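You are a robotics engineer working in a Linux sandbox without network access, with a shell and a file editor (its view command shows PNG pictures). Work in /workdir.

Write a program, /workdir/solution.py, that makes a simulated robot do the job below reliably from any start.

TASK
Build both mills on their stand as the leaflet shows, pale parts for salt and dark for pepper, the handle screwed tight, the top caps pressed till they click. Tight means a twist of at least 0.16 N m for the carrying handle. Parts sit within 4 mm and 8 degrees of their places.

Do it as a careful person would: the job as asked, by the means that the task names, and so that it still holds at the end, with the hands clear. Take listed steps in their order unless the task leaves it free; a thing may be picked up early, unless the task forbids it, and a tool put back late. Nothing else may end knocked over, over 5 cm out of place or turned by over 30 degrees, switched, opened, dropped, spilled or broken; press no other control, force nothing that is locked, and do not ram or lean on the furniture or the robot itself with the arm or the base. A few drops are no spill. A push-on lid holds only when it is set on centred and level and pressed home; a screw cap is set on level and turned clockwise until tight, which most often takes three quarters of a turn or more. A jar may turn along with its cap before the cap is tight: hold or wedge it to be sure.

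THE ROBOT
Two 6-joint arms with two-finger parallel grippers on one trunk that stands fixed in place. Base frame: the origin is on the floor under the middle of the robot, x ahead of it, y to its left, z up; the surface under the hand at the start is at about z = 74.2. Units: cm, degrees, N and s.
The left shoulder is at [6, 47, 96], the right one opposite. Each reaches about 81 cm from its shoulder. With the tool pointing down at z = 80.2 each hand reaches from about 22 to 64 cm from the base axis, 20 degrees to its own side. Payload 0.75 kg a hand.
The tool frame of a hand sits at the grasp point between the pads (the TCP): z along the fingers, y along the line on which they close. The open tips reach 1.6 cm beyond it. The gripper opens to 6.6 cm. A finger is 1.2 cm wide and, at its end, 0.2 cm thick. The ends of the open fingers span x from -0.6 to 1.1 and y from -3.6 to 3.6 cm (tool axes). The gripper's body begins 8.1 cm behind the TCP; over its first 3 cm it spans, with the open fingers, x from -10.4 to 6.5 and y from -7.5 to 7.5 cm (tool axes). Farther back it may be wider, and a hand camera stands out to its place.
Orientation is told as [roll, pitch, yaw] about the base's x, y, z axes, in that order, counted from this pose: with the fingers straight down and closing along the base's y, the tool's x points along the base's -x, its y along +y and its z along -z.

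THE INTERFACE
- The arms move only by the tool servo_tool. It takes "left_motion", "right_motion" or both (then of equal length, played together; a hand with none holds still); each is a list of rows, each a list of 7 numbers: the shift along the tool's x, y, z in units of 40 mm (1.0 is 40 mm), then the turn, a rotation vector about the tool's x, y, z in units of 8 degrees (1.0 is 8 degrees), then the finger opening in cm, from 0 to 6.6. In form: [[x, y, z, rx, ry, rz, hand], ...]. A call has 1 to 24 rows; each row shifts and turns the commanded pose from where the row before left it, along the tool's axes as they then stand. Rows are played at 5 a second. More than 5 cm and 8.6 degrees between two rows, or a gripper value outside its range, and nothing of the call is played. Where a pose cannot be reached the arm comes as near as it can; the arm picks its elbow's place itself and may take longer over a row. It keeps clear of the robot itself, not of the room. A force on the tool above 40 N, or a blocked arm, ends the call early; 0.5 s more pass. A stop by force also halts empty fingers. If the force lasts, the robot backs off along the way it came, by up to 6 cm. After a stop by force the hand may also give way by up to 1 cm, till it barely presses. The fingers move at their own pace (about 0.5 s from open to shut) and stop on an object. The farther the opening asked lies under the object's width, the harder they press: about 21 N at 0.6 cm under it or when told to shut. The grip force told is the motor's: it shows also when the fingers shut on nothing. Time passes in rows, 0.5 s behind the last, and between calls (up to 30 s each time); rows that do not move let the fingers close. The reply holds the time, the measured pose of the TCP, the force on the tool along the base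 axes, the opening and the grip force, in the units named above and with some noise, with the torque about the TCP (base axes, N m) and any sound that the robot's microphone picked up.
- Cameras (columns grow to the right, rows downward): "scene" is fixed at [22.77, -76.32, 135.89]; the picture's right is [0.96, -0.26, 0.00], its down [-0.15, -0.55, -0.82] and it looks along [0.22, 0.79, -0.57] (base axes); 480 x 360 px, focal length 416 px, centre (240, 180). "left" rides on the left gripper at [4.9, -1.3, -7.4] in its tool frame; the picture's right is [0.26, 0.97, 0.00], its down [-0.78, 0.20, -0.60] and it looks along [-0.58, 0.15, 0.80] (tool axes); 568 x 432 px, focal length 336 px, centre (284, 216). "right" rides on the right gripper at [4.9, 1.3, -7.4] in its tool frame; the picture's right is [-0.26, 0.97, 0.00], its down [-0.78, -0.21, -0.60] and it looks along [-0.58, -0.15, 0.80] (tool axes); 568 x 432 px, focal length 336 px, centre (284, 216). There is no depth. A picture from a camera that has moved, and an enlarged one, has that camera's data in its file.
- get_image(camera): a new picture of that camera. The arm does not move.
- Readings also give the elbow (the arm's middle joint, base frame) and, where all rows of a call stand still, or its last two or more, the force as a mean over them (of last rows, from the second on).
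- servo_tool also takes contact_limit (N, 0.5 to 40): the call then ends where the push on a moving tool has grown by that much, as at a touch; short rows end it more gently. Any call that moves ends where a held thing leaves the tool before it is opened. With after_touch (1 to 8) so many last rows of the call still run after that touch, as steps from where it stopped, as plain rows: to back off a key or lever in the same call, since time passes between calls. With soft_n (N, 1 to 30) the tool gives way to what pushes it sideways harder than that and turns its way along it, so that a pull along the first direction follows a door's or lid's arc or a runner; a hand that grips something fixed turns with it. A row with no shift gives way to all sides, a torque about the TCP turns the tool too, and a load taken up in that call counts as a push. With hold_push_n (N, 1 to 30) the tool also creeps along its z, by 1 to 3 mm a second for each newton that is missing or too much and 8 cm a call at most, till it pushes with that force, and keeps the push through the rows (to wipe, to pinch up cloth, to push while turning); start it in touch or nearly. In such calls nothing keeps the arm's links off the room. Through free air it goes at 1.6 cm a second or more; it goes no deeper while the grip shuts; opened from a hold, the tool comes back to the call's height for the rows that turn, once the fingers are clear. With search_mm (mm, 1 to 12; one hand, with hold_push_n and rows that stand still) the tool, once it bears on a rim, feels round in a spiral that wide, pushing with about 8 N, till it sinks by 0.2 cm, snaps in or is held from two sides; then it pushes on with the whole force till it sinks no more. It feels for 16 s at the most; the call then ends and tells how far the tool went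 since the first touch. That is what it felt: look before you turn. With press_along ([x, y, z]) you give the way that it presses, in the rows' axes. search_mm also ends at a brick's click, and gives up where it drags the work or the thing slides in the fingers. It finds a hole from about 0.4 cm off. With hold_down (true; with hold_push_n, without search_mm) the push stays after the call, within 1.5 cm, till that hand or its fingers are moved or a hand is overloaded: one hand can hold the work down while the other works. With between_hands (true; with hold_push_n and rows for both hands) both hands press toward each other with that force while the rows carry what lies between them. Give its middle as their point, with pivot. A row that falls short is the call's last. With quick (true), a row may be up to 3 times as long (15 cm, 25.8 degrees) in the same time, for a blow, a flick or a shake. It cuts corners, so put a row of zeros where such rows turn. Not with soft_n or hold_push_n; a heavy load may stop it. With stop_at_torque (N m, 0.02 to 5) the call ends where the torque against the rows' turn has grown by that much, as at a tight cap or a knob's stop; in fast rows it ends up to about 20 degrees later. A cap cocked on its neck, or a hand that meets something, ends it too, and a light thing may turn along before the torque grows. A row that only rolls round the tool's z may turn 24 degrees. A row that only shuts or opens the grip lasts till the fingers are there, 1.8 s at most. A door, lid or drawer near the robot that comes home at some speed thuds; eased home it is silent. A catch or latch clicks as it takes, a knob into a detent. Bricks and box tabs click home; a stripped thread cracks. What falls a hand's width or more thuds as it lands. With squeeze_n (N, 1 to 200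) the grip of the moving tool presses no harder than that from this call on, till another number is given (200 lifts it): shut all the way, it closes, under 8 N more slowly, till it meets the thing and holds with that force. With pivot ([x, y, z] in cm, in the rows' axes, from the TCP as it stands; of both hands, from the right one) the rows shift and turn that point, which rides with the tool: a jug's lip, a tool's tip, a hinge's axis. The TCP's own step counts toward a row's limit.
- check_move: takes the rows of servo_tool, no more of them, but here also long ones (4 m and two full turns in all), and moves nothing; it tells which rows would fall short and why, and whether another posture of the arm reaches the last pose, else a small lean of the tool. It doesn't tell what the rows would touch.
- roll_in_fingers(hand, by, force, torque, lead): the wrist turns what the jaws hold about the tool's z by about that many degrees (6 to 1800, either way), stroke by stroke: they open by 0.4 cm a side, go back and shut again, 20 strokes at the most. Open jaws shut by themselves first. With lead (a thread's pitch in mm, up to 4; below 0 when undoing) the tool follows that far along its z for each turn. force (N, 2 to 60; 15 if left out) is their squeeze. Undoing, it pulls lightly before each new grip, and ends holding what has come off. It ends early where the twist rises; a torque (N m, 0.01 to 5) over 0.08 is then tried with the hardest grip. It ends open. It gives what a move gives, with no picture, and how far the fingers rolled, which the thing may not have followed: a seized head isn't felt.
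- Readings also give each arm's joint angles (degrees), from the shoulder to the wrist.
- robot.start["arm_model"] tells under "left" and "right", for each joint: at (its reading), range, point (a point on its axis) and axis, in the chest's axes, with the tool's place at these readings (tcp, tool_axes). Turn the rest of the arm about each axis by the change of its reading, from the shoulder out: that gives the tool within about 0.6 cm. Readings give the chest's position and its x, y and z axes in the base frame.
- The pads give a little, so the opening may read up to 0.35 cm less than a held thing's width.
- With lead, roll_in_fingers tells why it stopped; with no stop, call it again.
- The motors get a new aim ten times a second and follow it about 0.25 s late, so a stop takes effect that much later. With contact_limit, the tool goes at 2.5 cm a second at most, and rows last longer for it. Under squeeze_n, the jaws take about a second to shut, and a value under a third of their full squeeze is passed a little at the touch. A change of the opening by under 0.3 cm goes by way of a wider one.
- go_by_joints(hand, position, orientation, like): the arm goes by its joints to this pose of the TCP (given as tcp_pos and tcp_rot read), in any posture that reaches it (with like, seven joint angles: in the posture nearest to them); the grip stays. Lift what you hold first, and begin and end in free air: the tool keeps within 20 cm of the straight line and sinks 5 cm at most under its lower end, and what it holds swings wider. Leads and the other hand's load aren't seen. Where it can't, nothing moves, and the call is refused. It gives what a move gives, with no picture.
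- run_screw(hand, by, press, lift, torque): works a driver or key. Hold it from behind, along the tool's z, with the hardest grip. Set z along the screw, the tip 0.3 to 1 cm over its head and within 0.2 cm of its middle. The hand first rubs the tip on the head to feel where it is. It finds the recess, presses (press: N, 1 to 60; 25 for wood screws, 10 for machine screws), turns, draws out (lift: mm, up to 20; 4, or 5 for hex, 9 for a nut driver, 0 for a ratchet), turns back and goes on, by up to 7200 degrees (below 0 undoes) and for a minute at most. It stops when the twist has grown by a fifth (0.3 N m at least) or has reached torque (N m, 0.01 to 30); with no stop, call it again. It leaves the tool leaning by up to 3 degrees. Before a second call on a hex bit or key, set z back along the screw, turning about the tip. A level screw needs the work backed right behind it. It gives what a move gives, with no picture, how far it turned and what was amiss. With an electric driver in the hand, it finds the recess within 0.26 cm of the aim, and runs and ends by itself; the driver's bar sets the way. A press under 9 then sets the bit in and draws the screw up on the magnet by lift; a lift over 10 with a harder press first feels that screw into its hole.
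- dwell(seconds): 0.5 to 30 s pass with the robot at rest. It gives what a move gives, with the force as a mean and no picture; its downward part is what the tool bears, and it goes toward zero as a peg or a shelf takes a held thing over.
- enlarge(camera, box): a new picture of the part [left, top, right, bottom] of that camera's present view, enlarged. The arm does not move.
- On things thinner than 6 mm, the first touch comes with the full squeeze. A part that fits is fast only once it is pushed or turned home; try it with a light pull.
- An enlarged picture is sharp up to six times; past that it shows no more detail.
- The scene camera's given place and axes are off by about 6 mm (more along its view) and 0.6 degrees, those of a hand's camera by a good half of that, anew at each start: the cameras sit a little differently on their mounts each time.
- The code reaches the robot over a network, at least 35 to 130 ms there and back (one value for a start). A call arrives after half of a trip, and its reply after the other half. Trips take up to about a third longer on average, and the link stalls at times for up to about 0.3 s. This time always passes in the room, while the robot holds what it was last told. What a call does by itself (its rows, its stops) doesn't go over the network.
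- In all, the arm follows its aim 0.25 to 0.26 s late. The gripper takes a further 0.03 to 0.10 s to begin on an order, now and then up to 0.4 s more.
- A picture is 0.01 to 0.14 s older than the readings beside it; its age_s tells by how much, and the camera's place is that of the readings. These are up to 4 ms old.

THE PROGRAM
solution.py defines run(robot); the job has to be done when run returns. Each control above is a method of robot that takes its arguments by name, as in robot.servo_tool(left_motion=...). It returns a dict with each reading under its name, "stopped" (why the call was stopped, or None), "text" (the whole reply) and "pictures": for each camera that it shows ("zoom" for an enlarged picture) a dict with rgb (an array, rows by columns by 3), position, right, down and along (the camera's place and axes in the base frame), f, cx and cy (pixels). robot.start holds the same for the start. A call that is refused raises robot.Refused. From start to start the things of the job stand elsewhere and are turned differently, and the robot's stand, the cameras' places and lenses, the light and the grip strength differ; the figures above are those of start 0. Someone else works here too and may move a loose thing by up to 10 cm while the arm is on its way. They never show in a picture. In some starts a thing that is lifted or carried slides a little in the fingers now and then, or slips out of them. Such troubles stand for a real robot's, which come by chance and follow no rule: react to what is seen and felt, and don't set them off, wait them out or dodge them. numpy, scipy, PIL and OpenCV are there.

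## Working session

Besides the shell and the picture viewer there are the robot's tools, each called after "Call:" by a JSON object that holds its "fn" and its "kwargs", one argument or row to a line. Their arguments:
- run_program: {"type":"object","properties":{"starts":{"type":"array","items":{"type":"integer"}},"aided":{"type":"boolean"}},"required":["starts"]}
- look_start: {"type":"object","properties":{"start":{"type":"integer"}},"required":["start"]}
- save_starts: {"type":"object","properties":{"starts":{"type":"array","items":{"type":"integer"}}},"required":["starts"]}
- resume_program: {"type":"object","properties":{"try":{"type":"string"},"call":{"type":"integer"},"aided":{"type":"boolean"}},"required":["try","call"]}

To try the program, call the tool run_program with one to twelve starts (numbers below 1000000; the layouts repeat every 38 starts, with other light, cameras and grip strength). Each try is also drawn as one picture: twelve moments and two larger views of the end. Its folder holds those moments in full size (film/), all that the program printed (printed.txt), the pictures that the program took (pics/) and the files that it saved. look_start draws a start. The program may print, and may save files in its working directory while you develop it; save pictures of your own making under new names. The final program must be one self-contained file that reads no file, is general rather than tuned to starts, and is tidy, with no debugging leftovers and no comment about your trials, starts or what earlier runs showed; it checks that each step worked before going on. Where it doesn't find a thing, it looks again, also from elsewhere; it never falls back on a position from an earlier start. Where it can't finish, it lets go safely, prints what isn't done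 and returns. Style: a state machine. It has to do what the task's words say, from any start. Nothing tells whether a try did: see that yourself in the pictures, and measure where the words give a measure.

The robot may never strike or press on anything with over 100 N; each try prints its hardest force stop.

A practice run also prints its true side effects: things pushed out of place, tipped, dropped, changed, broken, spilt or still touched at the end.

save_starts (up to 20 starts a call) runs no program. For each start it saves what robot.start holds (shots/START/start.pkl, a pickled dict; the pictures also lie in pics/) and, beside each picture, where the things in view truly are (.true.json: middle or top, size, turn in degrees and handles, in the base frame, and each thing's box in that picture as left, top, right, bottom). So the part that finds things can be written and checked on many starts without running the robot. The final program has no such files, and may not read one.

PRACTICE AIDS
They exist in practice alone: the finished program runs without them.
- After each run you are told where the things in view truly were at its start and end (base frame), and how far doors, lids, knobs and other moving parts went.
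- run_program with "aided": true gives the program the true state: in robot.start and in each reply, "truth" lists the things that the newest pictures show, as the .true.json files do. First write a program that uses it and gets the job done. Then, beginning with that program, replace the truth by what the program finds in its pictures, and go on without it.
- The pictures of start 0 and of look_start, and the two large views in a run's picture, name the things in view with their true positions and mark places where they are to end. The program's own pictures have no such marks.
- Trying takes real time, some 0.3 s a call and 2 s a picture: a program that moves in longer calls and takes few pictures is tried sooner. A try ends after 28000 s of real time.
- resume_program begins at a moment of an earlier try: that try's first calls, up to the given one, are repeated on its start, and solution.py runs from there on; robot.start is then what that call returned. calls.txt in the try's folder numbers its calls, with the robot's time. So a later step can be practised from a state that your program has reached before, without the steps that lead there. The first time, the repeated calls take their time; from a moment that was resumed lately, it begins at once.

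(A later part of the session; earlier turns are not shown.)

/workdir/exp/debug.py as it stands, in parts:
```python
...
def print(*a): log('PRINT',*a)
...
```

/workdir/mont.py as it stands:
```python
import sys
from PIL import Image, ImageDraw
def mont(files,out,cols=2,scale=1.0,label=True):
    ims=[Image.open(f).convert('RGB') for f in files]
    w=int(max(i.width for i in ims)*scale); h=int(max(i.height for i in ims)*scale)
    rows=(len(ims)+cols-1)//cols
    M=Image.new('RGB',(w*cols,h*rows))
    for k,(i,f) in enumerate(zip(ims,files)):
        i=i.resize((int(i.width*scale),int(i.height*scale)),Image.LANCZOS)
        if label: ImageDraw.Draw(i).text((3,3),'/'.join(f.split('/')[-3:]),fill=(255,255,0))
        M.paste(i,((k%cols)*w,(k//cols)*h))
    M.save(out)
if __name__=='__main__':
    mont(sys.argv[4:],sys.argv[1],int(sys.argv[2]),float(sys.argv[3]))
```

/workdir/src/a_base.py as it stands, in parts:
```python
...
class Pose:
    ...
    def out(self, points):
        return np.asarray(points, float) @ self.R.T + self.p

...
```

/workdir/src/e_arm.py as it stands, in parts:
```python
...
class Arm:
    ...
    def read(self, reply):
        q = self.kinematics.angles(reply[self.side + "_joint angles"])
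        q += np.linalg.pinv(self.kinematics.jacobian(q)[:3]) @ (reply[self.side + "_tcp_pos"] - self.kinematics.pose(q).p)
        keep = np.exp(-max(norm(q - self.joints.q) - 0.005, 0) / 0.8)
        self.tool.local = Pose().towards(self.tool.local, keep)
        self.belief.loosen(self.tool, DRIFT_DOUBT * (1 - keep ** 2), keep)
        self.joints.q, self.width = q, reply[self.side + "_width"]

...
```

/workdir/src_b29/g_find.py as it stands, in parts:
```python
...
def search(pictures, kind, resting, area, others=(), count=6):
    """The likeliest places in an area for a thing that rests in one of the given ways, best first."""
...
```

```bash
cd /workdir; awk '/^[0-9]+ choose \(.cap., .pepper/{f=1} f' runs/033_start35/out.txt | grep -v "play .* [lr] \([5-9]\|[0-9][0-9]\) err.* w 6\.[56]" | cut -c1-230 | head -120
```

```text
861 choose ('cap', 'pepper') t=1229 real=1943 cpu=156
   plan right cap [ 33.05 -12.6   74.18] lean 15 heading 52  []
861 approach ('cap', 'pepper') t=1229 real=1943 cpu=157
      play 863 r 8 err [0.26 0.09 0.02] [-0.17  0.19 -0.28 -0.12 -0.25  0.18] F [1.6, 1.2, 4.3] M [0.22, -0.16, -0.02] w 3.91 0.1
   see 864 x1 0.75 r cap:0.75(58) moved [-0.    0.06  0.  ] tilt 0.1 
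      play 865 r 5 err [-0.18 -0.07 -0.25] [ 0.18  0.33 -0.09 -0.28  0.39  0.27] F [-6.4, -8.3, 4.4] M [-0.27, 0.18, 0.04] w 3.91 0.1
   see 866 x1 0.76 r cap:0.76(75) moved [-0.04 -0.04 -0.01] tilt 0.1 
866 grasp ('cap', 'pepper') t=1238 real=1954 cpu=158
      play 868 r 3 err [-0.03 -0.04 -0.03] [ 0.06 -0.01  0.09 -0.3  -0.04  0.2 ] F [-6.0, -7.9, 5.7] M [-0.21, 0.22, -0.04] w 3.91 0.2
   settle 868 +0 [-0.03 -0.04 -0.02] -> [-0.03 -0.04 -0.02] [-0.1  -0.08  0.11] True
      play 870 r 5 err [-0.01 -0.11 -0.11] [-0.17  0.1   0.07  0.42  0.03 -0.61] F [-1.9, -0.7, -8.3] M [0.21, -0.19, 0.04] w 1.58 30.9
870 carry ('cap', 'pepper') t=1244 real=1960 cpu=158
      play 871 r 15 err [-0.12 -0.15  0.47] [-0.04 -0.62  0.18 -0.03  0.38  0.15] F [-14.9, -10.5, -4.7] M [0.18, -0.18, 0.02] w 1.58 30.5
871 align ('cap', 'pepper') t=1248 real=1964 cpu=158
      play 872 r 4 err [ 0.08 -0.02 -0.1 ] [-0.1   0.42 -0.59  0.1   0.5   0.01] F [-14.6, -12.1, -2.0] M [-0.16, 0.28, 0.02] w 1.58 30.7
   see 876 x1 0.77 rls cap:0.87(55)/0.89(46)/0.89(26) spindle:0.58(15)/0.93(14)/0.81(15) moved [0.09 0.08 0.11] tilt 0.3 
      play 878 r 2 err [0.26 0.04 0.03] [-0.19 -0.07  0.21  0.2  -0.93  0.11] F [-3.8, -2.6, 1.6] M [0.13, -0.12, -0.03] w 1.58 31.1
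      play 879 r 2 err [-0.05  0.02 -0.39] [-0.    0.25  0.27  0.14 -0.32  0.04] F [15.6, 10.9, 0.1] M [0.05, 0.06, -0.04] w 1.58 31.3
      play 880 r 2 err [-0.09 -0.13 -0.21] [-0.    0.23 -0.1  -0.15  0.53 -0.04] F [-2.8, -1.2, -6.6] M [0.22, -0.16, -0.04] w 1.58 30.9
      play 881 r 2 err [-0.    0.08 -0.09] [ 0.01  0.16 -0.11  0.16 -0.03 -0.05] F [6.0, 4.0, -4.0] M [-0.23, 0.24, 0.0] w 1.58 30.9
   settle 877 +4 [0.16 0.19 1.17] -> [ 0.    0.09 -0.09] [-0.14  0.42  0.04] True
881 thread ('cap', 'pepper') t=1260 real=1982 cpu=159
      play 882 r 4 err [0.13 0.18 0.33] [ 0.02  0.05 -0.65  0.16  0.22 -0.04] F [5.2, 3.3, 6.2] M [-0.19, 0.29, -0.03] w 1.58 30.5
   see 885 x1 0.78 rls cap:0.74(55)/0.76(43)/0.87(30) moved [-0.   -0.03  0.03] tilt 1.2 
885 lower ('cap', 'pepper') t=1261 real=1990 cpu=160
885 press ('cap', 'pepper') t=1261 real=1990 cpu=160
      play 886 r 2 err [0.09 0.05 0.68] [-0.01 -0.75  0.17 -0.02 -0.33 -0.08] F [-8.5, -6.7, 3.5] M [0.03, 0.1, 0.01] w 1.58 30.2
      play 887 r 3 err [0.26 0.18 1.07] [-0.01 -0.89 -0.26 -0.03 -0.35  0.02] F [-3.3, -3.8, 15.2] M [-0.29, 0.36, 0.01] w 1.58 30.4
      play 888 r 4 err [0.41 0.32 1.45] [ 0.01 -1.08 -0.55 -0.02 -0.5   0.03] F [0.6, 2.0, 19.0] M [-0.28, 0.26, -0.01] w 1.58 31.0
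      play 889 r 5 err [0.35 0.28 1.45] [ 0.02 -1.29 -0.16 -0.02 -0.71 -0.07] F [3.8, 2.7, 20.5] M [-0.16, 0.1, 0.04] w 1.55 30.6
890 align ('cap', 'pepper') t=1269 real=2032 cpu=160
      play 891 r 8 err [-0.18 -0.13 -0.85] [ 0.01  0.52  0.57 -0.02 -0.12  0.11] F [-0.5, -0.5, -8.8] M [0.19, -0.32, -0.03] w 1.52 31.1
   see 894 x1 0.53 rls cap:0.80(43)/0.86(19)/0.94(17) spindle:0.62(10)/0.52(13)/0.46(15) moved [-0.06 -0.    0.42] tilt 1.6 
      play 896 r 2 err [0.13 0.07 0.43] [-0.03 -0.1  -0.59  0.01  0.33 -0.11] F [3.4, 3.0, 4.5] M [-0.19, 0.27, -0.03] w 1.52 31.1
      play 897 r 2 err [ 0.    0.01 -0.08] [-0.03  0.07  0.04  0.12 -0.09 -0.12] F [11.1, 8.7, 1.9] M [-0.18, 0.25, -0.02] w 1.52 31.2
      play 898 r 2 err [-0.03 -0.03 -0.33] [-0.    0.25  0.14 -0.02 -0.11 -0.1 ] F [16.0, 11.0, 0.0] M [-0.07, 0.22, 0.0] w 1.52 31.0
      play 899 r 2 err [-0.05 -0.01 -0.31] [ 0.05  0.35 -0.07 -0.09  0.16 -0.03] F [13.5, 9.8, -0.9] M [-0.24, 0.15, 0.0] w 1.52 30.9
      play 900 r 2 err [-0.05 -0.02 -0.28] [ 0.01  0.34 -0.12  0.02  0.24  0.12] F [6.3, 4.9, -6.5] M [0.2, -0.33, 0.03] w 1.52 31.2
   settle 895 +5 [0.11 0.06 0.79] -> [-0.05 -0.01 -0.29] [-0.74  1.03 -0.1 ] False
   see 903 x1 0.71 rls cap:0.85(43)/0.81(19)/0.96(18) spindle:0.50(2)/0.84(8)/0.60(5) moved [ 0.01  0.01 -0.03] tilt 1.7 
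      play 905 r 2 err [-0.03 -0.02  0.  ] [-0.02 -0.28  0.53  0.04 -0.52 -0.01] F [10.8, 9.4, -3.2] M [-0.08, -0.03, -0.04] w 1.52 31.0
   settle 904 +1 [ 0.02  0.05 -0.23] -> [ 0. -0. -0.] [-0.57  0.78 -0.02] True
905 thread ('cap', 'pepper') t=1282 real=2110 cpu=163
      play 906 r 4 err [0.28 0.23 0.99] [-0.03 -0.66 -0.55  0.12 -0.15  0.01] F [13.7, 10.1, 10.7] M [-0.19, 0.29, -0.03] w 1.53 30.8
906 align ('cap', 'pepper') t=1284 real=2116 cpu=163
      play 907 r 5 err [ 0.06 -0.02 -0.52] [-0.02  0.51  0.08 -0.09 -0.28  0.01] F [-1.9, -1.1, -8.5] M [0.31, -0.23, 0.01] w 1.52 31.0
   see 911 x1 0.55 rls cap:0.87(40)/0.77(7)/0.94(15) spindle:0.62(14)/0.58(14)/0.46(16) moved [ 0.    0.01 -0.  ] tilt 1.2 
      play 913 r 2 err [-0.02  0.05  0.18] [ 0.06 -0.17 -0.03 -0.01  0.05  0.08] F [3.9, 2.5, 4.0] M [-0.11, 0.23, -0.06] w 1.52 31.3
      play 914 r 2 err [-0.02 -0.01 -0.07] [-0.05  0.07 -0.    0.19  0.06 -0.02] F [12.4, 11.4, 0.8] M [-0.22, 0.18, -0.02] w 1.52 31.2
   settle 912 +2 [0.09 0.09 0.83] -> [-0.01  0.   -0.05] [-0.45  0.86 -0.1 ] True
914 thread ('cap', 'pepper') t=1292 real=2151 cpu=164
      play 915 r 4 err [0.26 0.25 0.96] [-0.02 -0.78 -0.21  0.17 -0.59  0.02] F [9.5, 7.2, 12.7] M [-0.08, 0.2, -0.06] w 1.52 30.8
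915 align ('cap', 'pepper') t=1293 real=2160 cpu=164
      play 916 r 5 err [-0.14 -0.13 -0.63] [-0.01  0.43  0.32 -0.03  0.09  0.02] F [-0.8, -0.7, -8.5] M [0.32, -0.26, -0.01] w 1.51 30.4
   see 921 x1 0.54 rls cap:0.89(43)/0.93(12)/0.88(13) spindle:0.68(14)/0.61(16)/0.38(24) moved [-0.02  0.02  0.05] tilt 0.2 
      play 923 r 2 err [0.05 0.1  0.37] [ 0.07 -0.2  -0.32 -0.06  0.15 -0.04] F [2.8, 3.2, 4.6] M [-0.18, 0.27, -0.03] w 1.51 30.7
      play 924 r 2 err [-0.03  0.01 -0.07] [-0.09  0.04  0.05  0.35 -0.02 -0.24] F [3.8, 2.7, 4.3] M [-0.2, 0.21, -0.03] w 1.51 30.4
   settle 922 +2 [0.01 0.05 0.98] -> [-0.03  0.01 -0.04] [0.04 0.38 0.06] True
924 thread ('cap', 'pepper') t=1306 real=2213 cpu=165
      play 925 r 4 err [0.29 0.29 0.9 ] [ 0.05 -0.37 -0.89  0.02  0.1  -0.13] F [10.1, 7.1, 12.8] M [-0.2, 0.35, 0.0] w 1.54 31.5
925 align ('cap', 'pepper') t=1308 real=2220 cpu=165
      play 926 r 5 err [-0.14 -0.06 -0.68] [ 0.06  0.48  0.37 -0.08 -0.11  0.38] F [-0.6, 0.5, -8.0] M [0.26, -0.28, -0.01] w 1.49 30.5
   see 930 x2 0.59 rls cap:0.92(40)/0.83(16)/0.77(12) spindle:0.53(10)/0.74(23)/0.49(33) moved [ 0.01 -0.01  0.04] tilt 0.5 
      play 932 r 2 err [0.06 0.   0.35] [-0.07 -0.17 -0.36  0.1   0.35  0.04] F [-3.5, -1.2, 0.8] M [-0.01, -0.03, -0.03] w 1.49 31.1
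      play 933 r 2 err [0.04 0.01 0.11] [-0.02 -0.12  0.03  0.01 -0.13 -0.05] F [3.9, 1.8, 4.5] M [-0.22, 0.2, 0.02] w 1.49 30.9
   settle 931 +2 [ 0.05 -0.    0.43] -> [0.04 0.01 0.12] [ 0.03 -0.06 -0.03] True
   see 936 x1 0.59 rls cap:0.92(39)/0.93(12)/0.79(12) spindle:0.60(11)/0.69(21)/0.50(27) moved [ 0.   -0.03 -0.01] tilt 0.2 
   settle 937 +0 [-0.04 -0.09  0.03] -> [-0.04 -0.09  0.03] [ 0.08  0.17 -0.01] True
937 thread ('cap', 'pepper') t=1320 real=2282 cpu=169
      play 938 r 5 err [0.08 0.03 0.26] [-0.09 -0.07 -0.36  0.22  0.27 -0.24] F [3.6, 1.4, 3.9] M [-0.15, 0.18, 0.04] w 1.49 30.5
   see 941 x1 0.88 rls cap:0.78(40)/0.97(22)/0.95(20) moved [ 0.02 -0.01 -0.04] tilt 0.7 
941 lower ('cap', 'pepper') t=1321 real=2293 cpu=170
941 press ('cap', 'pepper') t=1321 real=2293 cpu=170
      play 942 r 3 err [0.05 0.03 0.63] [ 0.08 -0.71  0.14 -0.27 -0.16  0.1 ] F [0.0, -0.8, 10.4] M [-0.23, 0.32, 0.04] w 1.49 31.2
      play 943 r 3 err [0.2  0.11 1.04] [-0.04 -0.95 -0.16  0.02 -0.16 -0.09] F [-5.2, -4.5, 14.5] M [-0.27, 0.14, 0.01] w 1.49 31.4
      play 944 r 4 err [0.3  0.2  1.43] [-0.03 -1.19 -0.41  0.02 -0.14 -0.09] F [7.4, 5.3, 20.8] M [-0.34, 0.43, -0.01] w 1.49 31.2
      play 945 r 5 err [0.29 0.19 1.81] [-0.03 -1.68 -0.25  0.02 -0.15 -0.08] F [-0.4, 0.0, 22.1] M [-0.05, -0.01, -0.01] w 1.49 30.9
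      play 947 r 5 err [-0.08 -0.   -0.59] [ 0.01  0.54  0.1   0.14 -0.04 -0.01] F [-14.5, -11.8, -2.7] M [0.23, -0.2, 0.01] w 1.49 31.0
      play 948 r 6 err [-0.03 -0.03 -0.52] [ 0.01  0.81 -0.55 -0.06  0.71  0.05] F [-0.3, -0.8, -8.7] M [0.25, -0.25, 0.0] w 1.49 31.1
PRINT Trouble in 'press': the cap does not click
948 recover ('cap', 'pepper') t=1333 real=2344 cpu=170
      play 952 r 6 err [ 0.01 -0.07 -0.05] [ 0.   -0.25  0.55 -0.21 -0.52 -0.  ] F [0.7, -0.3, -7.1] M [0.22, -0.22, 0.0] w 3.93 0.0
952 survey ('cap', 'pepper') t=1339 real=2354 cpu=170
   FOUND 993 stand(49.4,-5.4,0.0) 0.75/0.0 rack(61.8,-2.8,0.0) 0.70/0.0 handle(50.2,-5.4,2.5) 0.70/4.4 foot(50.3,2.1,1.7) 0.56/4.7 foot(50.3,-12.7,1.5) 0.60/4.8 spindle(50.3,2.0,2.2) 0.44/5.2 spindle(50.3,-12.8,2.6) 0.38/3.9 sprin
993 choose ('cap', 'pepper') t=1395 real=2428 cpu=196
   plan right cap [ 50.14 -12.93  88.97] lean 35 heading 38  []
993 approach ('cap', 'pepper') t=1395 real=2428 cpu=196
      play 994 r 13 err [-0.26 -0.16 -0.3 ] [ 0.06  0.01  0.25 -0.12  0.63 -0.08] F [-10.3, -8.1, -1.5] M [-0.19, 0.18, -0.02] w 3.92 0.1
   see 995 x1 0.79 r cap:0.79(55) moved [-0.05 -0.01  0.01] tilt 0.8 
      play 996 r 5 err [ 0.08 -0.02  0.05] [-0.01 -0.06  0.11 -0.32 -0.38  0.57] F [-10.8, -8.7, 0.2] M [-0.12, 0.18, -0.02] w 3.92 0.2
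   see 997 x1 0.71 r cap:0.71(71) moved [0.04 0.01 0.  ] tilt 0.5 
997 grasp ('cap', 'pepper') t=1425 real=2446 cpu=197
      play 999 r 4 err [-0.06 -0.03 -0.07] [-0.02 -0.04  0.19  0.21 -0.12 -0.37] F [-10.9, -7.7, 1.0] M [-0.23, 0.22, -0.02] w 3.92 0.2
   settle 999 +0 [-0.06 -0.03 -0.07] -> [-0.06 -0.03 -0.07] [-0.06  0.02  0.19] True
1000 lower ('cap', 'pepper') t=1429 real=2453 cpu=197
1000 press ('cap', 'pepper') t=1429 real=2453 cpu=197
      play 1001 r 2 err [0.2  0.12 0.55] [-0.03 -0.26 -0.51  0.02  0.2   0.07] F [0.2, 0.0, 7.1] M [-0.21, 0.32, -0.01] w 1.58 31.1
      play 1002 r 3 err [0.33 0.23 0.96] [-0.01 -0.59 -0.46 -0.08 -0.36  0.06] F [3.0, 2.0, 13.2] M [-0.25, 0.32, 0.01] w 1.58 31.0
      play 1003 r 4 err [0.4  0.35 1.32] [ 0.11 -0.86 -0.55 -0.47 -0.55  0.46] F [0.2, 0.6, 17.6] M [-0.05, -0.06, 0.02] w 1.58 31.1
      play 1004 r 5 err [0.48 0.37 1.7 ] [-0.05 -1.19 -0.66  0.33 -0.49 -0.34] F [3.0, 4.8, 20.6] M [-0.25, 0.25, 0.03] w 1.58 31.5
1005 align ('cap', 'pepper') t=1436 real=2484 cpu=197
      play 1006 r 4 err [-0.05 -0.15 -0.76] [-0.15  0.77 -0.14  0.29  0.53 -0.29] F [-0.5, -1.0, -9.5] M [0.2, -0.19, -0.04] w 1.57 30.6
      play 1007 r 6 err [0.12 0.07 0.1 ] [ 0.03  0.2  -0.55 -0.22  0.43  0.1 ] F [3.3, 2.4, -5.5] M [-0.02, -0.06, 0.01] w 1.57 30.6
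   see 1010 x2 0.50 rls cap:0.81(46)/0.00(0)/0.94(18) spindle:0.49(20)/0.00(0)/0.52(20) moved [0.09 0.07 0.15] tilt 0.6 
      play 1012 r 2 err [0.25 0.16 0.66] [ 0.05 -0.28 -0.56 -0.42 -0.05  0.36] F [0.9, 1.6, 4.8] M [-0.3, 0.29, 0.02] w 1.57 31.2
      play 1013 r 2 err [-0.04 -0.07  0.05] [-0.01 -0.2   0.26 -0.13 -0.16  0.29] F [3.4, 2.7, 4.7] M [-0.19, 0.16, 0.06] w 1.57 30.7
   settle 1011 +2 [ 0.02 -0.01  1.41] -> [-0.04 -0.07  0.09] [ 0.08 -0.07 -0.42] True
1013 thread ('cap', 'pepper') t=1444 real=2522 cpu=198
      play 1014 r 5 err [ 0.1  -0.05  0.02] [-0.17  0.02 -0.01  0.4  -0.13 -0.15] F [-1.0, -1.3, 1.8] M [-0.03, -0.16, 0.02] w 1.57 30.7
   see 1016 x1 0.85 rl cap:0.85(45)/0.00(0) moved [ 0.03 -0.04 -0.06] tilt 0.6 
1016 lower ('cap', 'pepper') t=1446 real=2532 cpu=199
1016 press ('cap', 'pepper') t=1446 real=2532 cpu=199
      play 1017 r 3 err [0.24 0.1  0.51] [-0.06 -0.26 -0.34 -0.07 -0.15  0.16] F [5.4, 2.8, 9.3] M [-0.13, 0.28, 0.04] w 1.57 31.3
      play 1018 r 3 err [0.33 0.17 0.9 ] [-0.04 -0.62 -0.25 -0.17 -0.64  0.17] F [5.9, 3.7, 14.0] M [-0.27, 0.24, 0.03] w 1.58 31.0
      play 1019 r 4 err [0.27 0.28 1.26] [-0.03 -0.97 -0.37  0.53 -0.35 -0.73] F [1.9, 0.6, 15.5] M [0.21, -0.3, 0.02] w 1.58 31.3
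      play 1020 r 5 err [0.38 0.3  1.64] [ 0.04 -1.34 -0.27 -0.27 -0.7   0.27] F [-3.3, -1.6, 17.1] M [0.03, -0.16, -0.03] w 1.58 31.1
1021 align ('cap', 'pepper') t=1453 real=2564 cpu=199
      play 1022 r 4 err [-0.14 -0.14 -0.4 ] [-0.08  0.16  0.34  0.28  0.07 -0.28] F [-0.5, -0.1, -7.5] M [0.15, -0.28, 0.03] w 1.58 31.0
      play 1023 r 5 err [ 0.11 -0.05  0.15] [-0.11 -0.01 -0.28  0.04  0.28 -0.21] F [7.5, 5.7, -4.6] M [-0.13, 0.28, 0.0] w 1.58 31.0
   see 1027 x1 0.56 rls cap:0.76(44)/0.87(21)/0.85(14) spindle:0.53(22)/0.63(19)/0.53(19) moved [-0.05  0.    0.19] tilt 0.3 
```

```bash
cd /workdir; cat src/e_arm.py
```

```text
# --------------------------------------------------------------------------------------
# The robot: its shape, its soft joints and its cameras
# --------------------------------------------------------------------------------------

OPEN = 6.6


def frustum(front, back):
    """Corners of a body between two rectangles (z, x from, x to, y from, y to) in tool axes."""
    return np.array([(x, y, z) for z, x0, x1, y0, y1 in (front, back) for x in (x0, x1) for y in (y0, y1)])


def filled(corners, largest):
    """Spheres (x, y, z, radius) that fill such a body."""
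    spheres, length, depth = [], corners[0, 2] - corners[4, 2], 0.0
    while depth < length:
        low, high = (corners[i] + (corners[i + 4] - corners[i]) * depth / length for i in (0, 3))
        radius = np.clip((high - low)[:2].min() / 2, 0.15, largest)
        inset = np.clip(depth, 0.8 * radius, length - 0.8 * radius)
        xs, ys = (np.linspace(a + 0.8 * radius, b - 0.8 * radius, max(int(np.ceil((b - a) / (1.7 * radius) - 0.2)), 1))
                  for a, b in zip(low[:2], high[:2]))
        spheres += [(x, y, corners[0, 2] - inset, radius) for x in xs for y in ys]
        depth = inset + max(1.4 * radius, 0.4) if inset < length - 0.8 * radius else length
    return np.array(spheres)


def arm_gap(spheres, others):
    """The least distance between two sets of spheres."""
    return (cdist(spheres[:, :3], others[:, :3]) - spheres[:, 3:] - others[:, 3]).min()


def sight_line(focus, eye):
    steps = np.arange(3, norm(eye - focus), 1.5)[:, None]
    return np.c_[focus + steps * unit(eye - focus), 0 * steps]


FINGER = [frustum((1.6, -0.15, 1.0, 0.0, 0.22), (-4.6, -2.4, 2.4, 0.1, 2.8)),
          frustum((-4.6, -2.9, 2.9, -0.1, 3.3), (-7.0, -3.0, 3.0, -0.1, 3.8))]
BODY = [frustum((-7.0, -3.7, 3.3, -7.8, 7.8), (-10.7, -4.2, 3.3, -7.8, 7.8)),
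        frustum((-9.4, -11.5, -6.3, -2.9, 2.9), (-13.8, -11.5, -6.3, -2.9, 2.9)),
        frustum((-10.7, -6.3, -3.0, -1.6, 1.6), (-13.5, -6.3, -3.0, -1.6, 1.6)),
        frustum((-10.7, -3.3, 3.3, -3.3, 3.3), (-23.0, -3.3, 3.3, -3.3, 3.3))]
FINGER_SPHERES = np.vstack([filled(FINGER[0], 0.8), filled(FINGER[1], 1.2)])
BODY_SPHERES = np.vstack([filled(piece, size) for piece, size in zip(BODY, (1.3, 1.4, 1.4, 3.9))])
LINK_RADIUS, LENS_RADIUS = 4.0, 1.5
FINGERS, LINKS = 2 * len(FINGER_SPHERES), 14

FRICTION = np.radians([0.1, 0.95, 0.3, 0.06, 0.15, 0.02])
OFFSET_DOUBT = np.diag(np.radians([1.0, 1.0, 1.2, 3.0, 3.0, 3.0]) ** 2)
DRIFT_DOUBT = deviations(0.08, 0.08, 0.2, 0.2)
BEARING = 13.0
MOUNT_DOUBT = deviations(0.27, 0.38, 0.35, 0.35)


class Offsets:
    def __init__(self, angles):
        self.angles = angles

    def moved(self, step):
        return Offsets(self.angles + step)


class Joints(Frame):
    """The tool's pose from the joint readings q and their unknown offsets."""

    def __init__(self, kinematics, q):
        super().__init__(Offsets(np.zeros(6)))
        self.kinematics, self.q = kinematics, q

    @property
    def pose(self):
        return self.kinematics.pose(self.q + self.local.angles)

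    def twists(self):
        _, points, axes = self.kinematics.chain(self.q + self.local.angles)
        return np.c_[np.cross(points, axes), axes].T


def camera_pose(data):
    u, _, v = np.linalg.svd(np.c_[data["right"], data["down"], data["along"]])
    return Pose(data["position"], u @ v)


class Arm:
    """One arm. Postures are true joint angles; `aim` is what its motors were last told."""

    def __init__(self, side, start, belief):
        self.side, self.belief, self.sign = side, belief, 1 if side == "left" else -1
        self.kinematics = Kinematics(start["arm_model"][side], np.array(start["chest position"]))
        self.joints = Joints(self.kinematics, self.kinematics.angles(start[side + "_joint angles"]))
        self.tool = Frame(parent=self.joints)
        self.opening, self.held, self.held_width = OPEN, None, 0.0
        belief.loosen(self.joints, OFFSET_DOUBT)
        belief.loosen(self.tool, DRIFT_DOUBT)
        self.read(start)
        self.aim = self.joints.q.copy()
        self.camera = Frame(self.tool.pose.inv() @ camera_pose(start["pictures"][side]), self.tool)
        belief.loosen(self.camera, MOUNT_DOUBT)

    def read(self, reply):
        q = self.kinematics.angles(reply[self.side + "_joint angles"])
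        q += np.linalg.pinv(self.kinematics.jacobian(q)[:3]) @ (reply[self.side + "_tcp_pos"] - self.kinematics.pose(q).p)
        keep = np.exp(-max(norm(q - self.joints.q) - 0.005, 0) / 0.8)
        self.tool.local = Pose().towards(self.tool.local, keep)
        self.belief.loosen(self.tool, DRIFT_DOUBT * (1 - keep ** 2), keep)
        self.joints.q, self.width = q, reply[self.side + "_width"]

    def holds(self):
        return self.held is not None and self.width > 0.6 * self.held_width

    @property
    def posture(self):
        return self.joints.q + self.joints.local.angles

    def posture_for(self, pose, margin=9.0):
        """The posture that puts the tool at a pose, or None if it is within `margin` degrees of a limit or a straight joint."""
        q = self.kinematics.solve(pose @ self.tool.local.inv())
        if q is None:
            return None
        read = np.degrees(q - self.joints.local.angles)
        room = np.r_[read - np.degrees(self.kinematics.low), (np.degrees(self.kinematics.high) - read) * [1, 3, 1, 1, 1, 1],
                     read[4], read[2] - 17, (170 - abs(read[3])) / 2]
        return q if room.min() > margin else None

    def spheres(self, q=None, width=None):
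        """The room that the arm takes: finger spheres first."""
        tool, points, _ = self.kinematics.chain(self.posture if q is None else q)
        finger = FINGER_SPHERES + [0, (self.width if width is None else width) / 2, 0, 0]
        lens = np.r_[self.camera.local.p + [0.3, 0, -0.8], LENS_RADIUS]
        hand = np.vstack([finger, finger * [1, -1, 1, 1], lens, BODY_SPHERES])
        hand[:, :3] = (tool @ self.tool.local).out(hand[:, :3])
        links = np.vstack([np.linspace(points[i], points[i + 1], LINKS // 2 + 1)[1:] for i in (1, 2)])
        return np.vstack([hand, np.c_[links, np.full(len(links), LINK_RADIUS)]])

    def load(self, q):
        """The room that the held thing takes."""
        return self.held.spheres(self.kinematics.pose(q) @ self.tool.local @ self.held.local) if self.held else np.zeros((0, 4))

    def room(self):
        """The room that the arm and its load take now."""
        return np.vstack([self.spheres(), self.load(self.posture)])

    def cover(self, picture):
        """Mark where this arm is in a picture's way."""
        tool, points, _ = self.kinematics.chain(self.posture)
        own = picture.camera is self.camera
        doubt = np.sqrt(np.trace(self.belief.spread(self.tool, picture.camera, tool.p)) / 3)
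        pieces = [(piece + [0, self.width / 2, 0]) * [1, side, 1] for piece in FINGER for side in (1, -1)]
        if not own:
            pieces += BODY + [frustum((1.2, -1.2, 1.2, -1.2, 1.2), (-1.2, -1.2, 1.2, -1.2, 1.2)) + self.camera.local.p + [0.3, 0, -0.8]]
            box = frustum((1, -1, 1, -1, 1), (-1, -1, 1, -1, 1)) * LINK_RADIUS * 0.75
            for i in (1, 2):
                picture.cover(np.vstack([points[i] + box, points[i + 1] + box]), 0)
        for piece in pieces:
            picture.cover(self.tool.pose.out(piece), 0.03 + min(doubt, 0.5))

    def sag(self, q):
        """How far the shoulder's aim must lie above its reading to carry the arm."""
        reach = norm((self.kinematics.pose(q).p - self.kinematics.shoulder)[:2])
        return np.radians([0, -0.026 * (reach - 33), 0, 0, 0, 0])

    def aim_at(self, aim):
        """Rows that take the motors' aim straight to new joint angles."""
        command, target = self.kinematics.pose(self.aim), self.kinematics.pose(aim)
        count = int(max(norm(target.p - command.p) / 4.6, np.degrees(norm(target.minus(command)[3:])) / 8)) + 1
        self.aim, rows = aim, []
        for k in range(count):
            step = command.towards(target, 1 / (count - k))
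            rows.append([*(command.into(step.p) / 4).tolist(), *(np.degrees(rotvec(command.R.T @ step.R)) / 8).tolist(), self.opening])
            command = step
        return rows

    def rows(self, postures):
        """Rows that lead through the postures, each joint aimed past its friction."""
        last, rows = self.joints.q, []
        lag = self.aim - last - self.sag(last)
        self.sliding = np.zeros(6)
        for q in np.array(postures) - self.joints.local.angles:
            way, urge = np.sign(q - last), np.minimum(np.abs(q - last) / np.radians(0.06), 1)
            lag = lag + urge * (way * np.clip(way * lag, FRICTION, FRICTION + np.radians(0.8)) - lag)
            self.sliding, last = np.where(urge == 1, way, self.sliding), q
            rows += self.aim_at(q + self.sag(q) + lag)
        return rows

    def anchor(self, before):
        """A joint that has just slid trails its aim by its friction: keep the reckoned aim in step with that."""
        q = self.joints.q
        slid = (q - before) * self.sliding > np.radians(0.2)
        trust = min(0.3 + 2 * norm(q - before), 0.7)
        self.aim = self.aim + trust * slid * (q + self.sag(q) + self.sliding * FRICTION - self.aim)


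def eased(arm, stops, pace):
    """Postures through the stops, about `pace` cm apart at the tool and closer at both ends."""
    poses = [arm.kinematics.pose(q) for q in stops]
    moves = np.array([b.minus(a) for a, b in zip(poses, poses[1:])])
    sizes = np.max([norm(moves[:, :3], axis=1), np.degrees(norm(moves[:, 3:], axis=1)) / 2.2,
                    np.degrees(np.abs(np.diff(stops, axis=0)).max(1)) / 4], axis=0) + 1e-6
    count = int(sizes.sum() / pace) + 1
    share = np.linspace(0, 1, count + 1 + (count > 2))[1:]
    along = sizes.sum() * (share + (3 * share ** 2 - 2 * share ** 3 - share) * 0.4)
    return list(np.transpose([np.interp(along, np.r_[0, sizes.cumsum()], angles) for angles in np.transpose(stops)]))


class Rig:
    """The robot as a whole, and what is believed about it."""

    def __init__(self, robot):
        self.robot, self.belief = robot, Belief()
        self.arms = [Arm(side, robot.start, self.belief) for side in ("left", "right")]
        self.scene = Frame(camera_pose(robot.start["pictures"]["scene"]))
        self.belief.loosen(self.scene, deviations(0.7, 0.7, 0.6, 0.6))
        self.cameras = {self.scene: "scene", **{arm.camera: arm.side for arm in self.arms}}
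        self.lenses, self.reply, self.heard = robot.start["pictures"], robot.start, ""

    def call(self, control, **arguments):
        try:
            reply = getattr(self.robot, control)(**arguments)
        except self.robot.Refused as refusal:
            raise Trouble(f"{control} was refused: {refusal}") from refusal
        self.heard += str(reply.get("heard") or "")
        return reply

    def other(self, arm):
        return self.arms[arm is self.arms[0]]

    def note(self, reply):
        self.reply = reply
        for arm in self.arms:
            arm.read(reply)
        return reply

    def rest(self, seconds=0.5):
        return self.note(self.call("dwell", seconds=seconds))

    def play(self, arm, postures, touching=False):
        """Move an arm through postures, and make sure that it follows."""
        for leg in np.array_split(postures, (len(postures) + 21) // 22):
            before, rows = arm.joints.q, arm.rows(leg)
            for k in range(0, len(rows), 24):
                self.servo(arm, rows[k:k + 24])
            miss = arm.joints.pose.minus(arm.kinematics.pose(leg[-1]))
            if norm(miss[:3]) > 2.2 or np.degrees(norm(miss[3:])) > 5:
                arm.aim = arm.aim if touching else arm.joints.q + arm.sag(arm.joints.q)
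                raise Trouble(f"the {arm.side} arm falls short of its aim")
            if not touching:
                arm.anchor(before)

    def servo(self, arm, rows):
        stopped = self.note(self.call("servo_tool", **{arm.side + "_motion": rows}))["stopped"]
        if stopped:
            arm.aim = arm.joints.q.copy()
            if "left the tool" in stopped:
                arm.held_width = np.inf
            raise Trouble(stopped)
        if arm.held and not arm.holds():
            raise Trouble(f"the {arm.held.kind} slipped out")

    def ease(self, arm):
        """Stop pressing: aim the motors at where the arm is."""
        self.servo(arm, arm.aim_at(arm.joints.q + arm.sag(arm.joints.q)))

    def grip(self, arm, opening):
        arm.opening = float(opening)
        self.servo(arm, [[0.0] * 6 + [arm.opening]] * 3)

    def settle(self, arm, goal, point=np.zeros(3), across=0.1, height=0.2, tries=5):
        """Nudge the tool till a point of it lies within these distances of where `goal` puts it, or it bears on something."""
        for attempt in range(tries + 1):
            tool = arm.tool.pose
            miss = np.r_[goal.out(point) - tool.out(point), goal.minus(tool)[3:]]
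            done = norm(miss[:2]) < across and abs(miss[2]) < height and np.degrees(norm(miss[3:5])) < 1.0
            if done or attempt == tries or self.reply[arm.side + "_ft_force"][2] > BEARING:
                return done
            twists = arm.joints.twists()
            moves = np.vstack([twists[:3] + np.cross(twists[3:].T, tool.out(point)).T, twists[3:]])
            care = 1 / np.r_[across, across, height, np.radians([1.0, 1.0, 3.0])]
            reluctance = np.diag(1 / np.radians([2.0, 0.7, 1.2, 6.0, 3.0, 6.0]))
            step = np.linalg.lstsq(np.vstack([moves * care[:, None], reluctance]), np.r_[miss * care, np.zeros(6)], rcond=None)[0]
            self.play(arm, [arm.posture + step / 2, arm.posture + step])

    def sees(self, camera, point):
        """Whether a point lies in a camera's field, with no other arm in between."""
        lens, q = self.lenses[self.cameras[camera]], camera.pose.into(point)
        sight = sight_line(point, camera.pose.p)
        return (np.abs(q[:2]) * lens["f"] < 0.9 * q[2] * np.array([lens["cx"], lens["cy"]])).all() and all(
            arm_gap(sight, arm.spheres()[FINGERS:]) > 0 for arm in self.arms if arm.camera is not camera)

    def look(self, camera, focus=None, size=0.0):
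        """A new picture; with a focus, enlarged to show about `size` cm to each side of that point."""
        name = self.cameras[camera]
        whole = self.lenses[name]
        frame = np.array(np.shape(whole["rgb"])[1::-1])
        half = frame / 2
        if focus is not None:
            q = camera.pose.into(focus)
            half = half * np.clip(size * whole["f"] / q[2] / half[1], 1 / 6, 1)
        if half[0] > 0.45 * frame[0]:
            data = self.call("get_image", camera=name)["pictures"][name]
        else:
            middle = np.clip(np.array([whole["cx"], whole["cy"]]) + whole["f"] * q[:2] / q[2], half, frame - half)
            data = self.call("enlarge", camera=name, box=np.r_[middle - half, middle + half].tolist())["pictures"]["zoom"]
        picture = Picture(data, camera, self.reply)
        for arm in self.arms:
            arm.cover(picture)
        return picture
```

```bash
cd /workdir; R=runs/033_start35/ov; python3 mont.py m1.png 3 0.8 $R/0876_0.jpg $R/0876_1.jpg $R/0876_2.jpg $R/0885_0.jpg $R/0885_1.jpg $R/0885_2.jpg $R/0894_0.jpg $R/0894_1.jpg $R/0894_2.jpg; cat > t55.py <<'E'
import glob,re
for f in sorted(glob.glob('runs/0[23]*_start*/out.txt')):
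    L=open(f).read().split('\n'); out=[]
    for i,l in enumerate(L):
        if re.match(r'\d+ press',l):
            s=[]; 
            for m in L[i+1:i+9]:
                if 'snap' in m: s.append('SNAP')
                elif m.startswith('      play'):
                    e=re.search(r'err \[(.*?)\].*F \[(.*?)\].* w \S+ (\S+)',m); s.append('%.1f/%.0f'%(float(e[1].split()[2]),float(e[2].split(',')[2]))); g=e[3]
                else: break
            out.append(' '.join(s))
        m=re.match(r'   plan (\w+) cap .*lean (\d+)',l)
        if m: out.append('| %s%s'%(m[1][0],m[2]))
    if out: print(f.split('/')[1],g,*out[:8])
E
python3 t55.py
```

```text
Traceback (most recent call last):
  File "/workdir/t55.py", line 15, in <module>
    if out: print(f.split('/')[1],g,*out[:8])
                                  ^
NameError: name 'g' is not defined
```

View /workdir/m1.png

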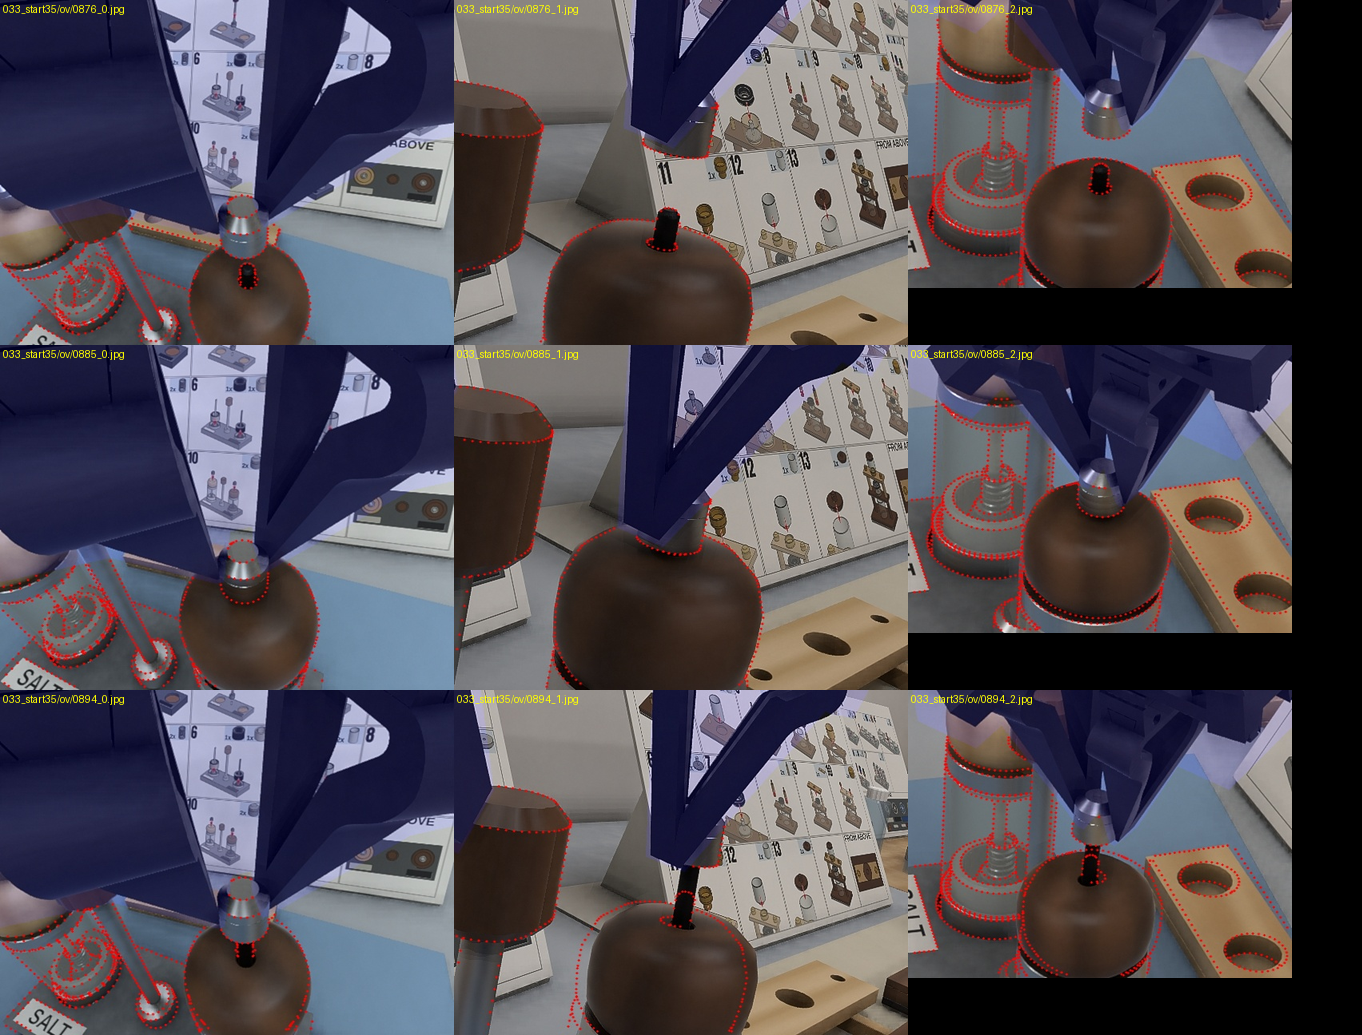

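```bash
cd /workdir; sed -i 's/^for f in sorted/g=0\nfor f in sorted/' t55.py; python3 t55.py | tail -45; cat runs/0*/out.txt | grep '!!' | awk '{print $3,$4,$NF}' | sort | uniq -c; sed -n 880,892p runs/033_start35/calls.txt; ls runs/033_start35
```

```text
021_start0 0 | r35
022_start0 0 | r35
023_start7 24.4 | l30 SNAP 0.5/11 | r40 SNAP 0.5/10
026_start0 20.8 | l35 SNAP 0.6/10 | r35 
026_start12 33.2 | r35 | l20  | r35 SNAP 0.6/10
026_start28 32.4 | l40 SNAP 0.6/8 | r35 SNAP 0.6/9
026_start3 32.4 | l25  | r30 
026_start37 32.4 | l35
026_start6 32.4 | l30 | l20  | r25 
026_start9 31.7 | l20 SNAP 0.6/6 | r20 SNAP 0.6/7
027_start15 31.7 | l10 | l20 | l20  | r30 
027_start19 20.0 | r15 | l25 SNAP 0.6/12 | r10 
027_start2 22.5 | l20 | l25 SNAP 0.6/12 | r20 SNAP 0.5/9
027_start29 32.9 | l35 SNAP 0.6/11 | r10 
027_start30 21.9 | l30  | r15 SNAP 0.5/6
027_start33 27.1 | l25  | r10 SNAP 0.6/5
027_start36 33.0 | l25 SNAP 0.6/12 | r20 SNAP 0.6/12
027_start37 33.0 | l35 | l25  | r20 
029_start10 33.0 | l15  | r15 
029_start11 33.0 | l30  | r30 
029_start13 32.9 | l30 SNAP 0.6/8 | r30 SNAP 0.6/10
029_start16 20.5 | l45 SNAP 0.5/10 | r25 
029_start17 27.1 | l25  | r35 SNAP 0.6/10
029_start18 24.4 | l30 0.7/11 1.0/17 1.3/14 1.6/15 | l50 
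029_start20 24.4 | l10  | r35 
029_start34 26.9 | l30 | l35 SNAP 0.6/11 | r15 
029_start8 32.8 | r30 SNAP 0.6/10 | r10 SNAP SNAP 0.2/1 | r35 0.5/7 0.9/11 1.3/18 1.6/20 | r35 0.5/9 0.9/13 1.3/18 1.6/19
031_start14 32.8 | l35  | r30 
031_start21 33.1 | l35 SNAP 0.6/3 | r20 
033_start22 32.8 | l15  | r35 0.7/-0 SNAP 1.0/11
033_start23 32.8 | l20  | r35 
033_start24 27.1 | l25 SNAP 0.6/8 | r15 SNAP 0.6/5
033_start25 27.1 | l30  | r10 
033_start26 32.8 | l40  | r35 SNAP 0.5/8
033_start31 28.0 | l35 SNAP 0.6/9 | r15 SNAP 0.6/11
033_start32 32.9 | l25 SNAP 0.6/9 | r25 SNAP 0.6/3
033_start35 31.1 | l25  | r15 0.7/4 1.1/15 1.4/19 1.4/20 0.6/10 1.0/14 1.4/21 1.8/22 -0.6/-3 -0.5/-9 | r35 0.6/7 1.0/13 1.3/18 1.7/21 0.5/9 0.9/14 1.3/16 1.6/17
     22 dwell None N']
    183 servo_tool None N']
     64 servo_tool None snap
      1 servo_tool None snap']
      1 servo_tool None thud
      9 servo_tool stopped None
      2 servo_tool stopped []
      5 servo_tool stopped one']
      1 servo_tool stopped pop
      1 servo_tool stopped snap
      3 servo_tool stopped thud
880 1258.7 s servo_tool
881 1259.7 s servo_tool
882 1261.1 s servo_tool
883 1261.2 s get_image
884 1261.3 s enlarge
885 1261.3 s enlarge
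886 1263.6 s servo_tool
887 1264.8 s servo_tool
888 1266.2 s servo_tool
889 1267.8 s servo_tool
890 1268.8 s dwell
891 1271.2 s servo_tool
892 1271.3 s get_image
calls.txt
ck
film
film.png
out.txt
ov
pics
printed.txt
solution.py
```

```bash
cd /workdir; awk '/^[0-9]+ choose \(.cap., .salt/{f=1} f' runs/029_start18/out.txt | grep -v "play .* [lr] \([5-9]\|[0-9][0-9]\) err.* w 6\.[56]" | cut -c1-200 | sed -n 12,40p; cat > t56.py <<'E'
import glob,re
for f in sorted(glob.glob('runs/0[23]*_start*/out.txt')):
    L=open(f).read().split('\n'); out=[]
    for i,l in enumerate(L):
        if re.match(r"\d+ thread \('cap",l):
            s=[]; 
            for m in L[i+1:i+9]:
                if 'snap' in m: s.append('SNAP')
                elif m.startswith('      play'):
                    e=re.search(r'err \[(.*?)\].*F \[(.*?)\].* w \S+ (\S+)',m); s.append('%.2f/%.0f'%(float(e[1].split()[2]),float(e[2].split(',')[2]))); g=e[3]
                elif re.match(r'\d+ (release|align|recover)',m): break
            out.append(' '.join(s)+' |')
    if out: print(f.split('/')[1],*out[:3])
E
python3 t56.py | tail -32
```

```text
   settle 926 +2 [-0.16 -0.01  0.  ] -> [-0.06 -0.04 -0.03] [-0.08  0.07 -0.08] True
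      play 930 l 5 err [ 0.03  0.12 -0.69] [ 0.01  0.8  -0.22  0.44 -0.07 -0.13] F [2.4, -5.6, -8.2] M [-0.27, -0.19, 0.15] w 1.59 24.2
930 carry ('cap', 'salt') t=1386 real=2206 cpu=220
      play 931 l 17 err [-0.15  0.    0.31] [ 0.09 -0.54  0.43 -0.74 -0.13  0.28] F [-15.2, 15.0, -3.4] M [-0.24, -0.17, 0.01] w 1.61 23.9
931 align ('cap', 'salt') t=1391 real=2212 cpu=220
      play 932 l 3 err [0.07 0.04 0.1 ] [ 0.13  0.1  -0.4  -0.25  0.42 -0.03] F [-11.5, 12.8, -1.2] M [0.22, 0.3, 0.07] w 1.61 24.1
   see 936 x1 0.87 lrs cap:0.80(56)/0.94(28)/0.97(14) spindle:0.83(16)/0.94(20)/0.83(14) moved [-0.05  0.11  0.03] tilt 0.3 
      play 938 l 2 err [0.33 0.08 0.23] [ 0.28  0.06 -0.4  -0.07 -0.09  0.05] F [0.8, 0.9, 4.0] M [0.29, 0.29, 0.03] w 1.61 23.6
      play 939 l 2 err [ 0.08 -0.14  0.02] [-0.14  0.2  -0.3   0.44 -0.16  0.12] F [-3.1, 3.4, 0.4] M [-0.26, -0.21, 0.0] w 1.61 24.1
      play 940 l 2 err [-0.19  0.14 -0.43] [-0.08  0.14  0.32  0.19  0.32 -0.26] F [5.1, -7.2, -3.6] M [-0.18, -0.27, -0.04] w 1.61 24.6
      play 941 l 2 err [0.07 0.03 0.  ] [ 0.15  0.18 -0.37 -0.38  0.35 -0.1 ] F [0.7, -2.6, -3.4] M [0.29, 0.18, 0.01] w 1.61 24.2
   settle 937 +4 [0.18 0.19 1.24] -> [ 0.06  0.01 -0.  ] [0.07 0.65 0.37] True
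941 thread ('cap', 'salt') t=1401 real=2232 cpu=221
      play 942 l 4 err [ 0.47 -0.28  0.69] [ 0.12 -0.03 -0.77 -0.01 -0.68 -0.05] F [11.2, -10.2, 9.6] M [0.19, 0.33, 0.03] w 1.64 24.0
942 lower ('cap', 'salt') t=1402 real=2236 cpu=221
942 press ('cap', 'salt') t=1402 real=2236 cpu=221
      play 943 l 3 err [ 0.13 -0.15  0.65] [-0.02 -0.47 -0.09  0.   -0.39  0.23] F [6.3, -3.9, 11.0] M [-0.1, -0.05, 0.01] w 1.61 24.3
      play 944 l 3 err [ 0.21 -0.28  0.97] [-0.06 -0.79  0.17  0.1  -1.15  0.02] F [12.8, -12.3, 16.6] M [0.26, 0.32, 0.02] w 1.61 24.2
      play 945 l 4 err [ 0.11 -0.13  1.29] [ 0.03 -1.12 -0.03 -0.17 -0.18 -0.19] F [-4.4, 3.4, 13.7] M [-0.31, -0.16, -0.01] w 1.62 24.4
      play 946 l 5 err [ 0.32 -0.24  1.59] [ 0.02 -1.24 -0.15  0.13 -0.69 -0.3 ] F [3.2, -3.8, 15.1] M [0.28, 0.26, 0.01] w 1.61 24.4
947 release ('cap', 'salt') t=1409 real=2273 cpu=221
      play 950 l 5 err [ 0.09 -0.02 -0.4 ] [ 0.09  0.42  0.03 -0.19 -0.35  0.28] F [13.7, -15.5, -1.5] M [-0.21, -0.22, 0.0] w 3.88 0.0
950 inspect ('cap', 'salt') t=1413 real=2281 cpu=221
   see 952 x3 0.46 lr cap:0.49(70)/0.43(68) moved [ 0.03 -0.11  0.56] tilt 1.0 
PRINT Trouble in 'inspect': the cap is not home
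952 recover ('cap', 'salt') t=1413 real=2285 cpu=223
953 survey ('cap', 'salt') t=1416 real=2287 cpu=223
   BEARS 993 cap [ 35.27 -32.95  74.15] tilt 0 [0.42 0.36 0.33 0.31 0.4  0.31] False
   BEARS 1006 cap [50.47  1.8  89.37] tilt 1 [0.39 0.39 0.48 0.36 0.43 0.41 0.45] False
026_start12 SNAP 0.22/4 | 0.33/6 SNAP 0.61/10 |
026_start28 0.30/7 SNAP 0.58/8 | 0.35/6 SNAP 0.59/9 |
026_start3 SNAP 0.23/6 | SNAP 0.27/6 |
026_start6 SNAP 0.31/8 | SNAP 0.30/6 |
026_start9 0.28/6 SNAP 0.58/6 | 0.35/1 SNAP 0.58/7 |
027_start15 SNAP 0.20/9 | SNAP 0.27/6 |
027_start19 0.32/6 SNAP 0.58/12 | SNAP 0.28/7 |
027_start2 0.30/6 SNAP 0.58/12 | 0.34/6 SNAP 0.54/9 |
027_start29 0.30/6 SNAP 0.62/11 | SNAP 0.24/8 |
027_start30 SNAP 0.20/6 | 0.47/4 SNAP 0.54/6 |
027_start33 SNAP 0.25/6 | 0.36/4 SNAP 0.60/5 |
027_start36 0.31/6 SNAP 0.57/12 | 0.31/6 SNAP 0.57/12 |
027_start37 SNAP 0.24/6 | SNAP 0.25/5 |
029_start10 SNAP 0.21/4 | SNAP 0.26/9 |
029_start11 SNAP 0.20/9 | SNAP 0.29/5 |
029_start13 0.42/5 SNAP 0.57/8 | 0.43/5 SNAP 0.62/10 |
029_start16 0.33/6 SNAP 0.54/10 | SNAP 0.30/2 |
029_start17 SNAP 0.22/3 | 0.33/6 SNAP 0.58/10 |
029_start18 0.69/10 0.65/11 0.97/17 1.29/14 1.59/15 | 1.78/19 | 0.03/16 0.26/18 0.69/22 1.08/25 1.47/27 |
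029_start20 SNAP 0.20/4 | SNAP 0.25/4 |
029_start34 0.34/5 SNAP 0.61/11 | SNAP 0.27/5 |
029_start8 0.33/4 SNAP 0.58/10 | 0.35/7 SNAP SNAP 0.19/1 |
031_start14 SNAP 0.27/7 | SNAP 0.27/7 |
031_start21 0.33/4 SNAP 0.64/3 | SNAP 0.21/10 |
033_start22 SNAP 0.25/6 | 0.36/-0 0.72/-0 SNAP 1.01/11 |
033_start23 SNAP 0.22/10 | SNAP 0.25/1 |
033_start24 0.30/1 SNAP 0.59/8 | 0.31/7 SNAP 0.58/5 |
033_start25 SNAP 0.23/3 | SNAP 0.17/5 |
033_start26 SNAP 0.22/7 | 0.38/6 SNAP 0.54/8 |
033_start31 0.33/0 SNAP 0.62/9 | 0.31/6 SNAP 0.62/11 |
033_start32 0.31/5 SNAP 0.59/9 | 0.36/6 SNAP 0.64/3 |
033_start35 SNAP 0.20/8 | 0.33/6 0.68/4 1.07/15 1.45/19 1.45/20 | 0.99/11 |
```

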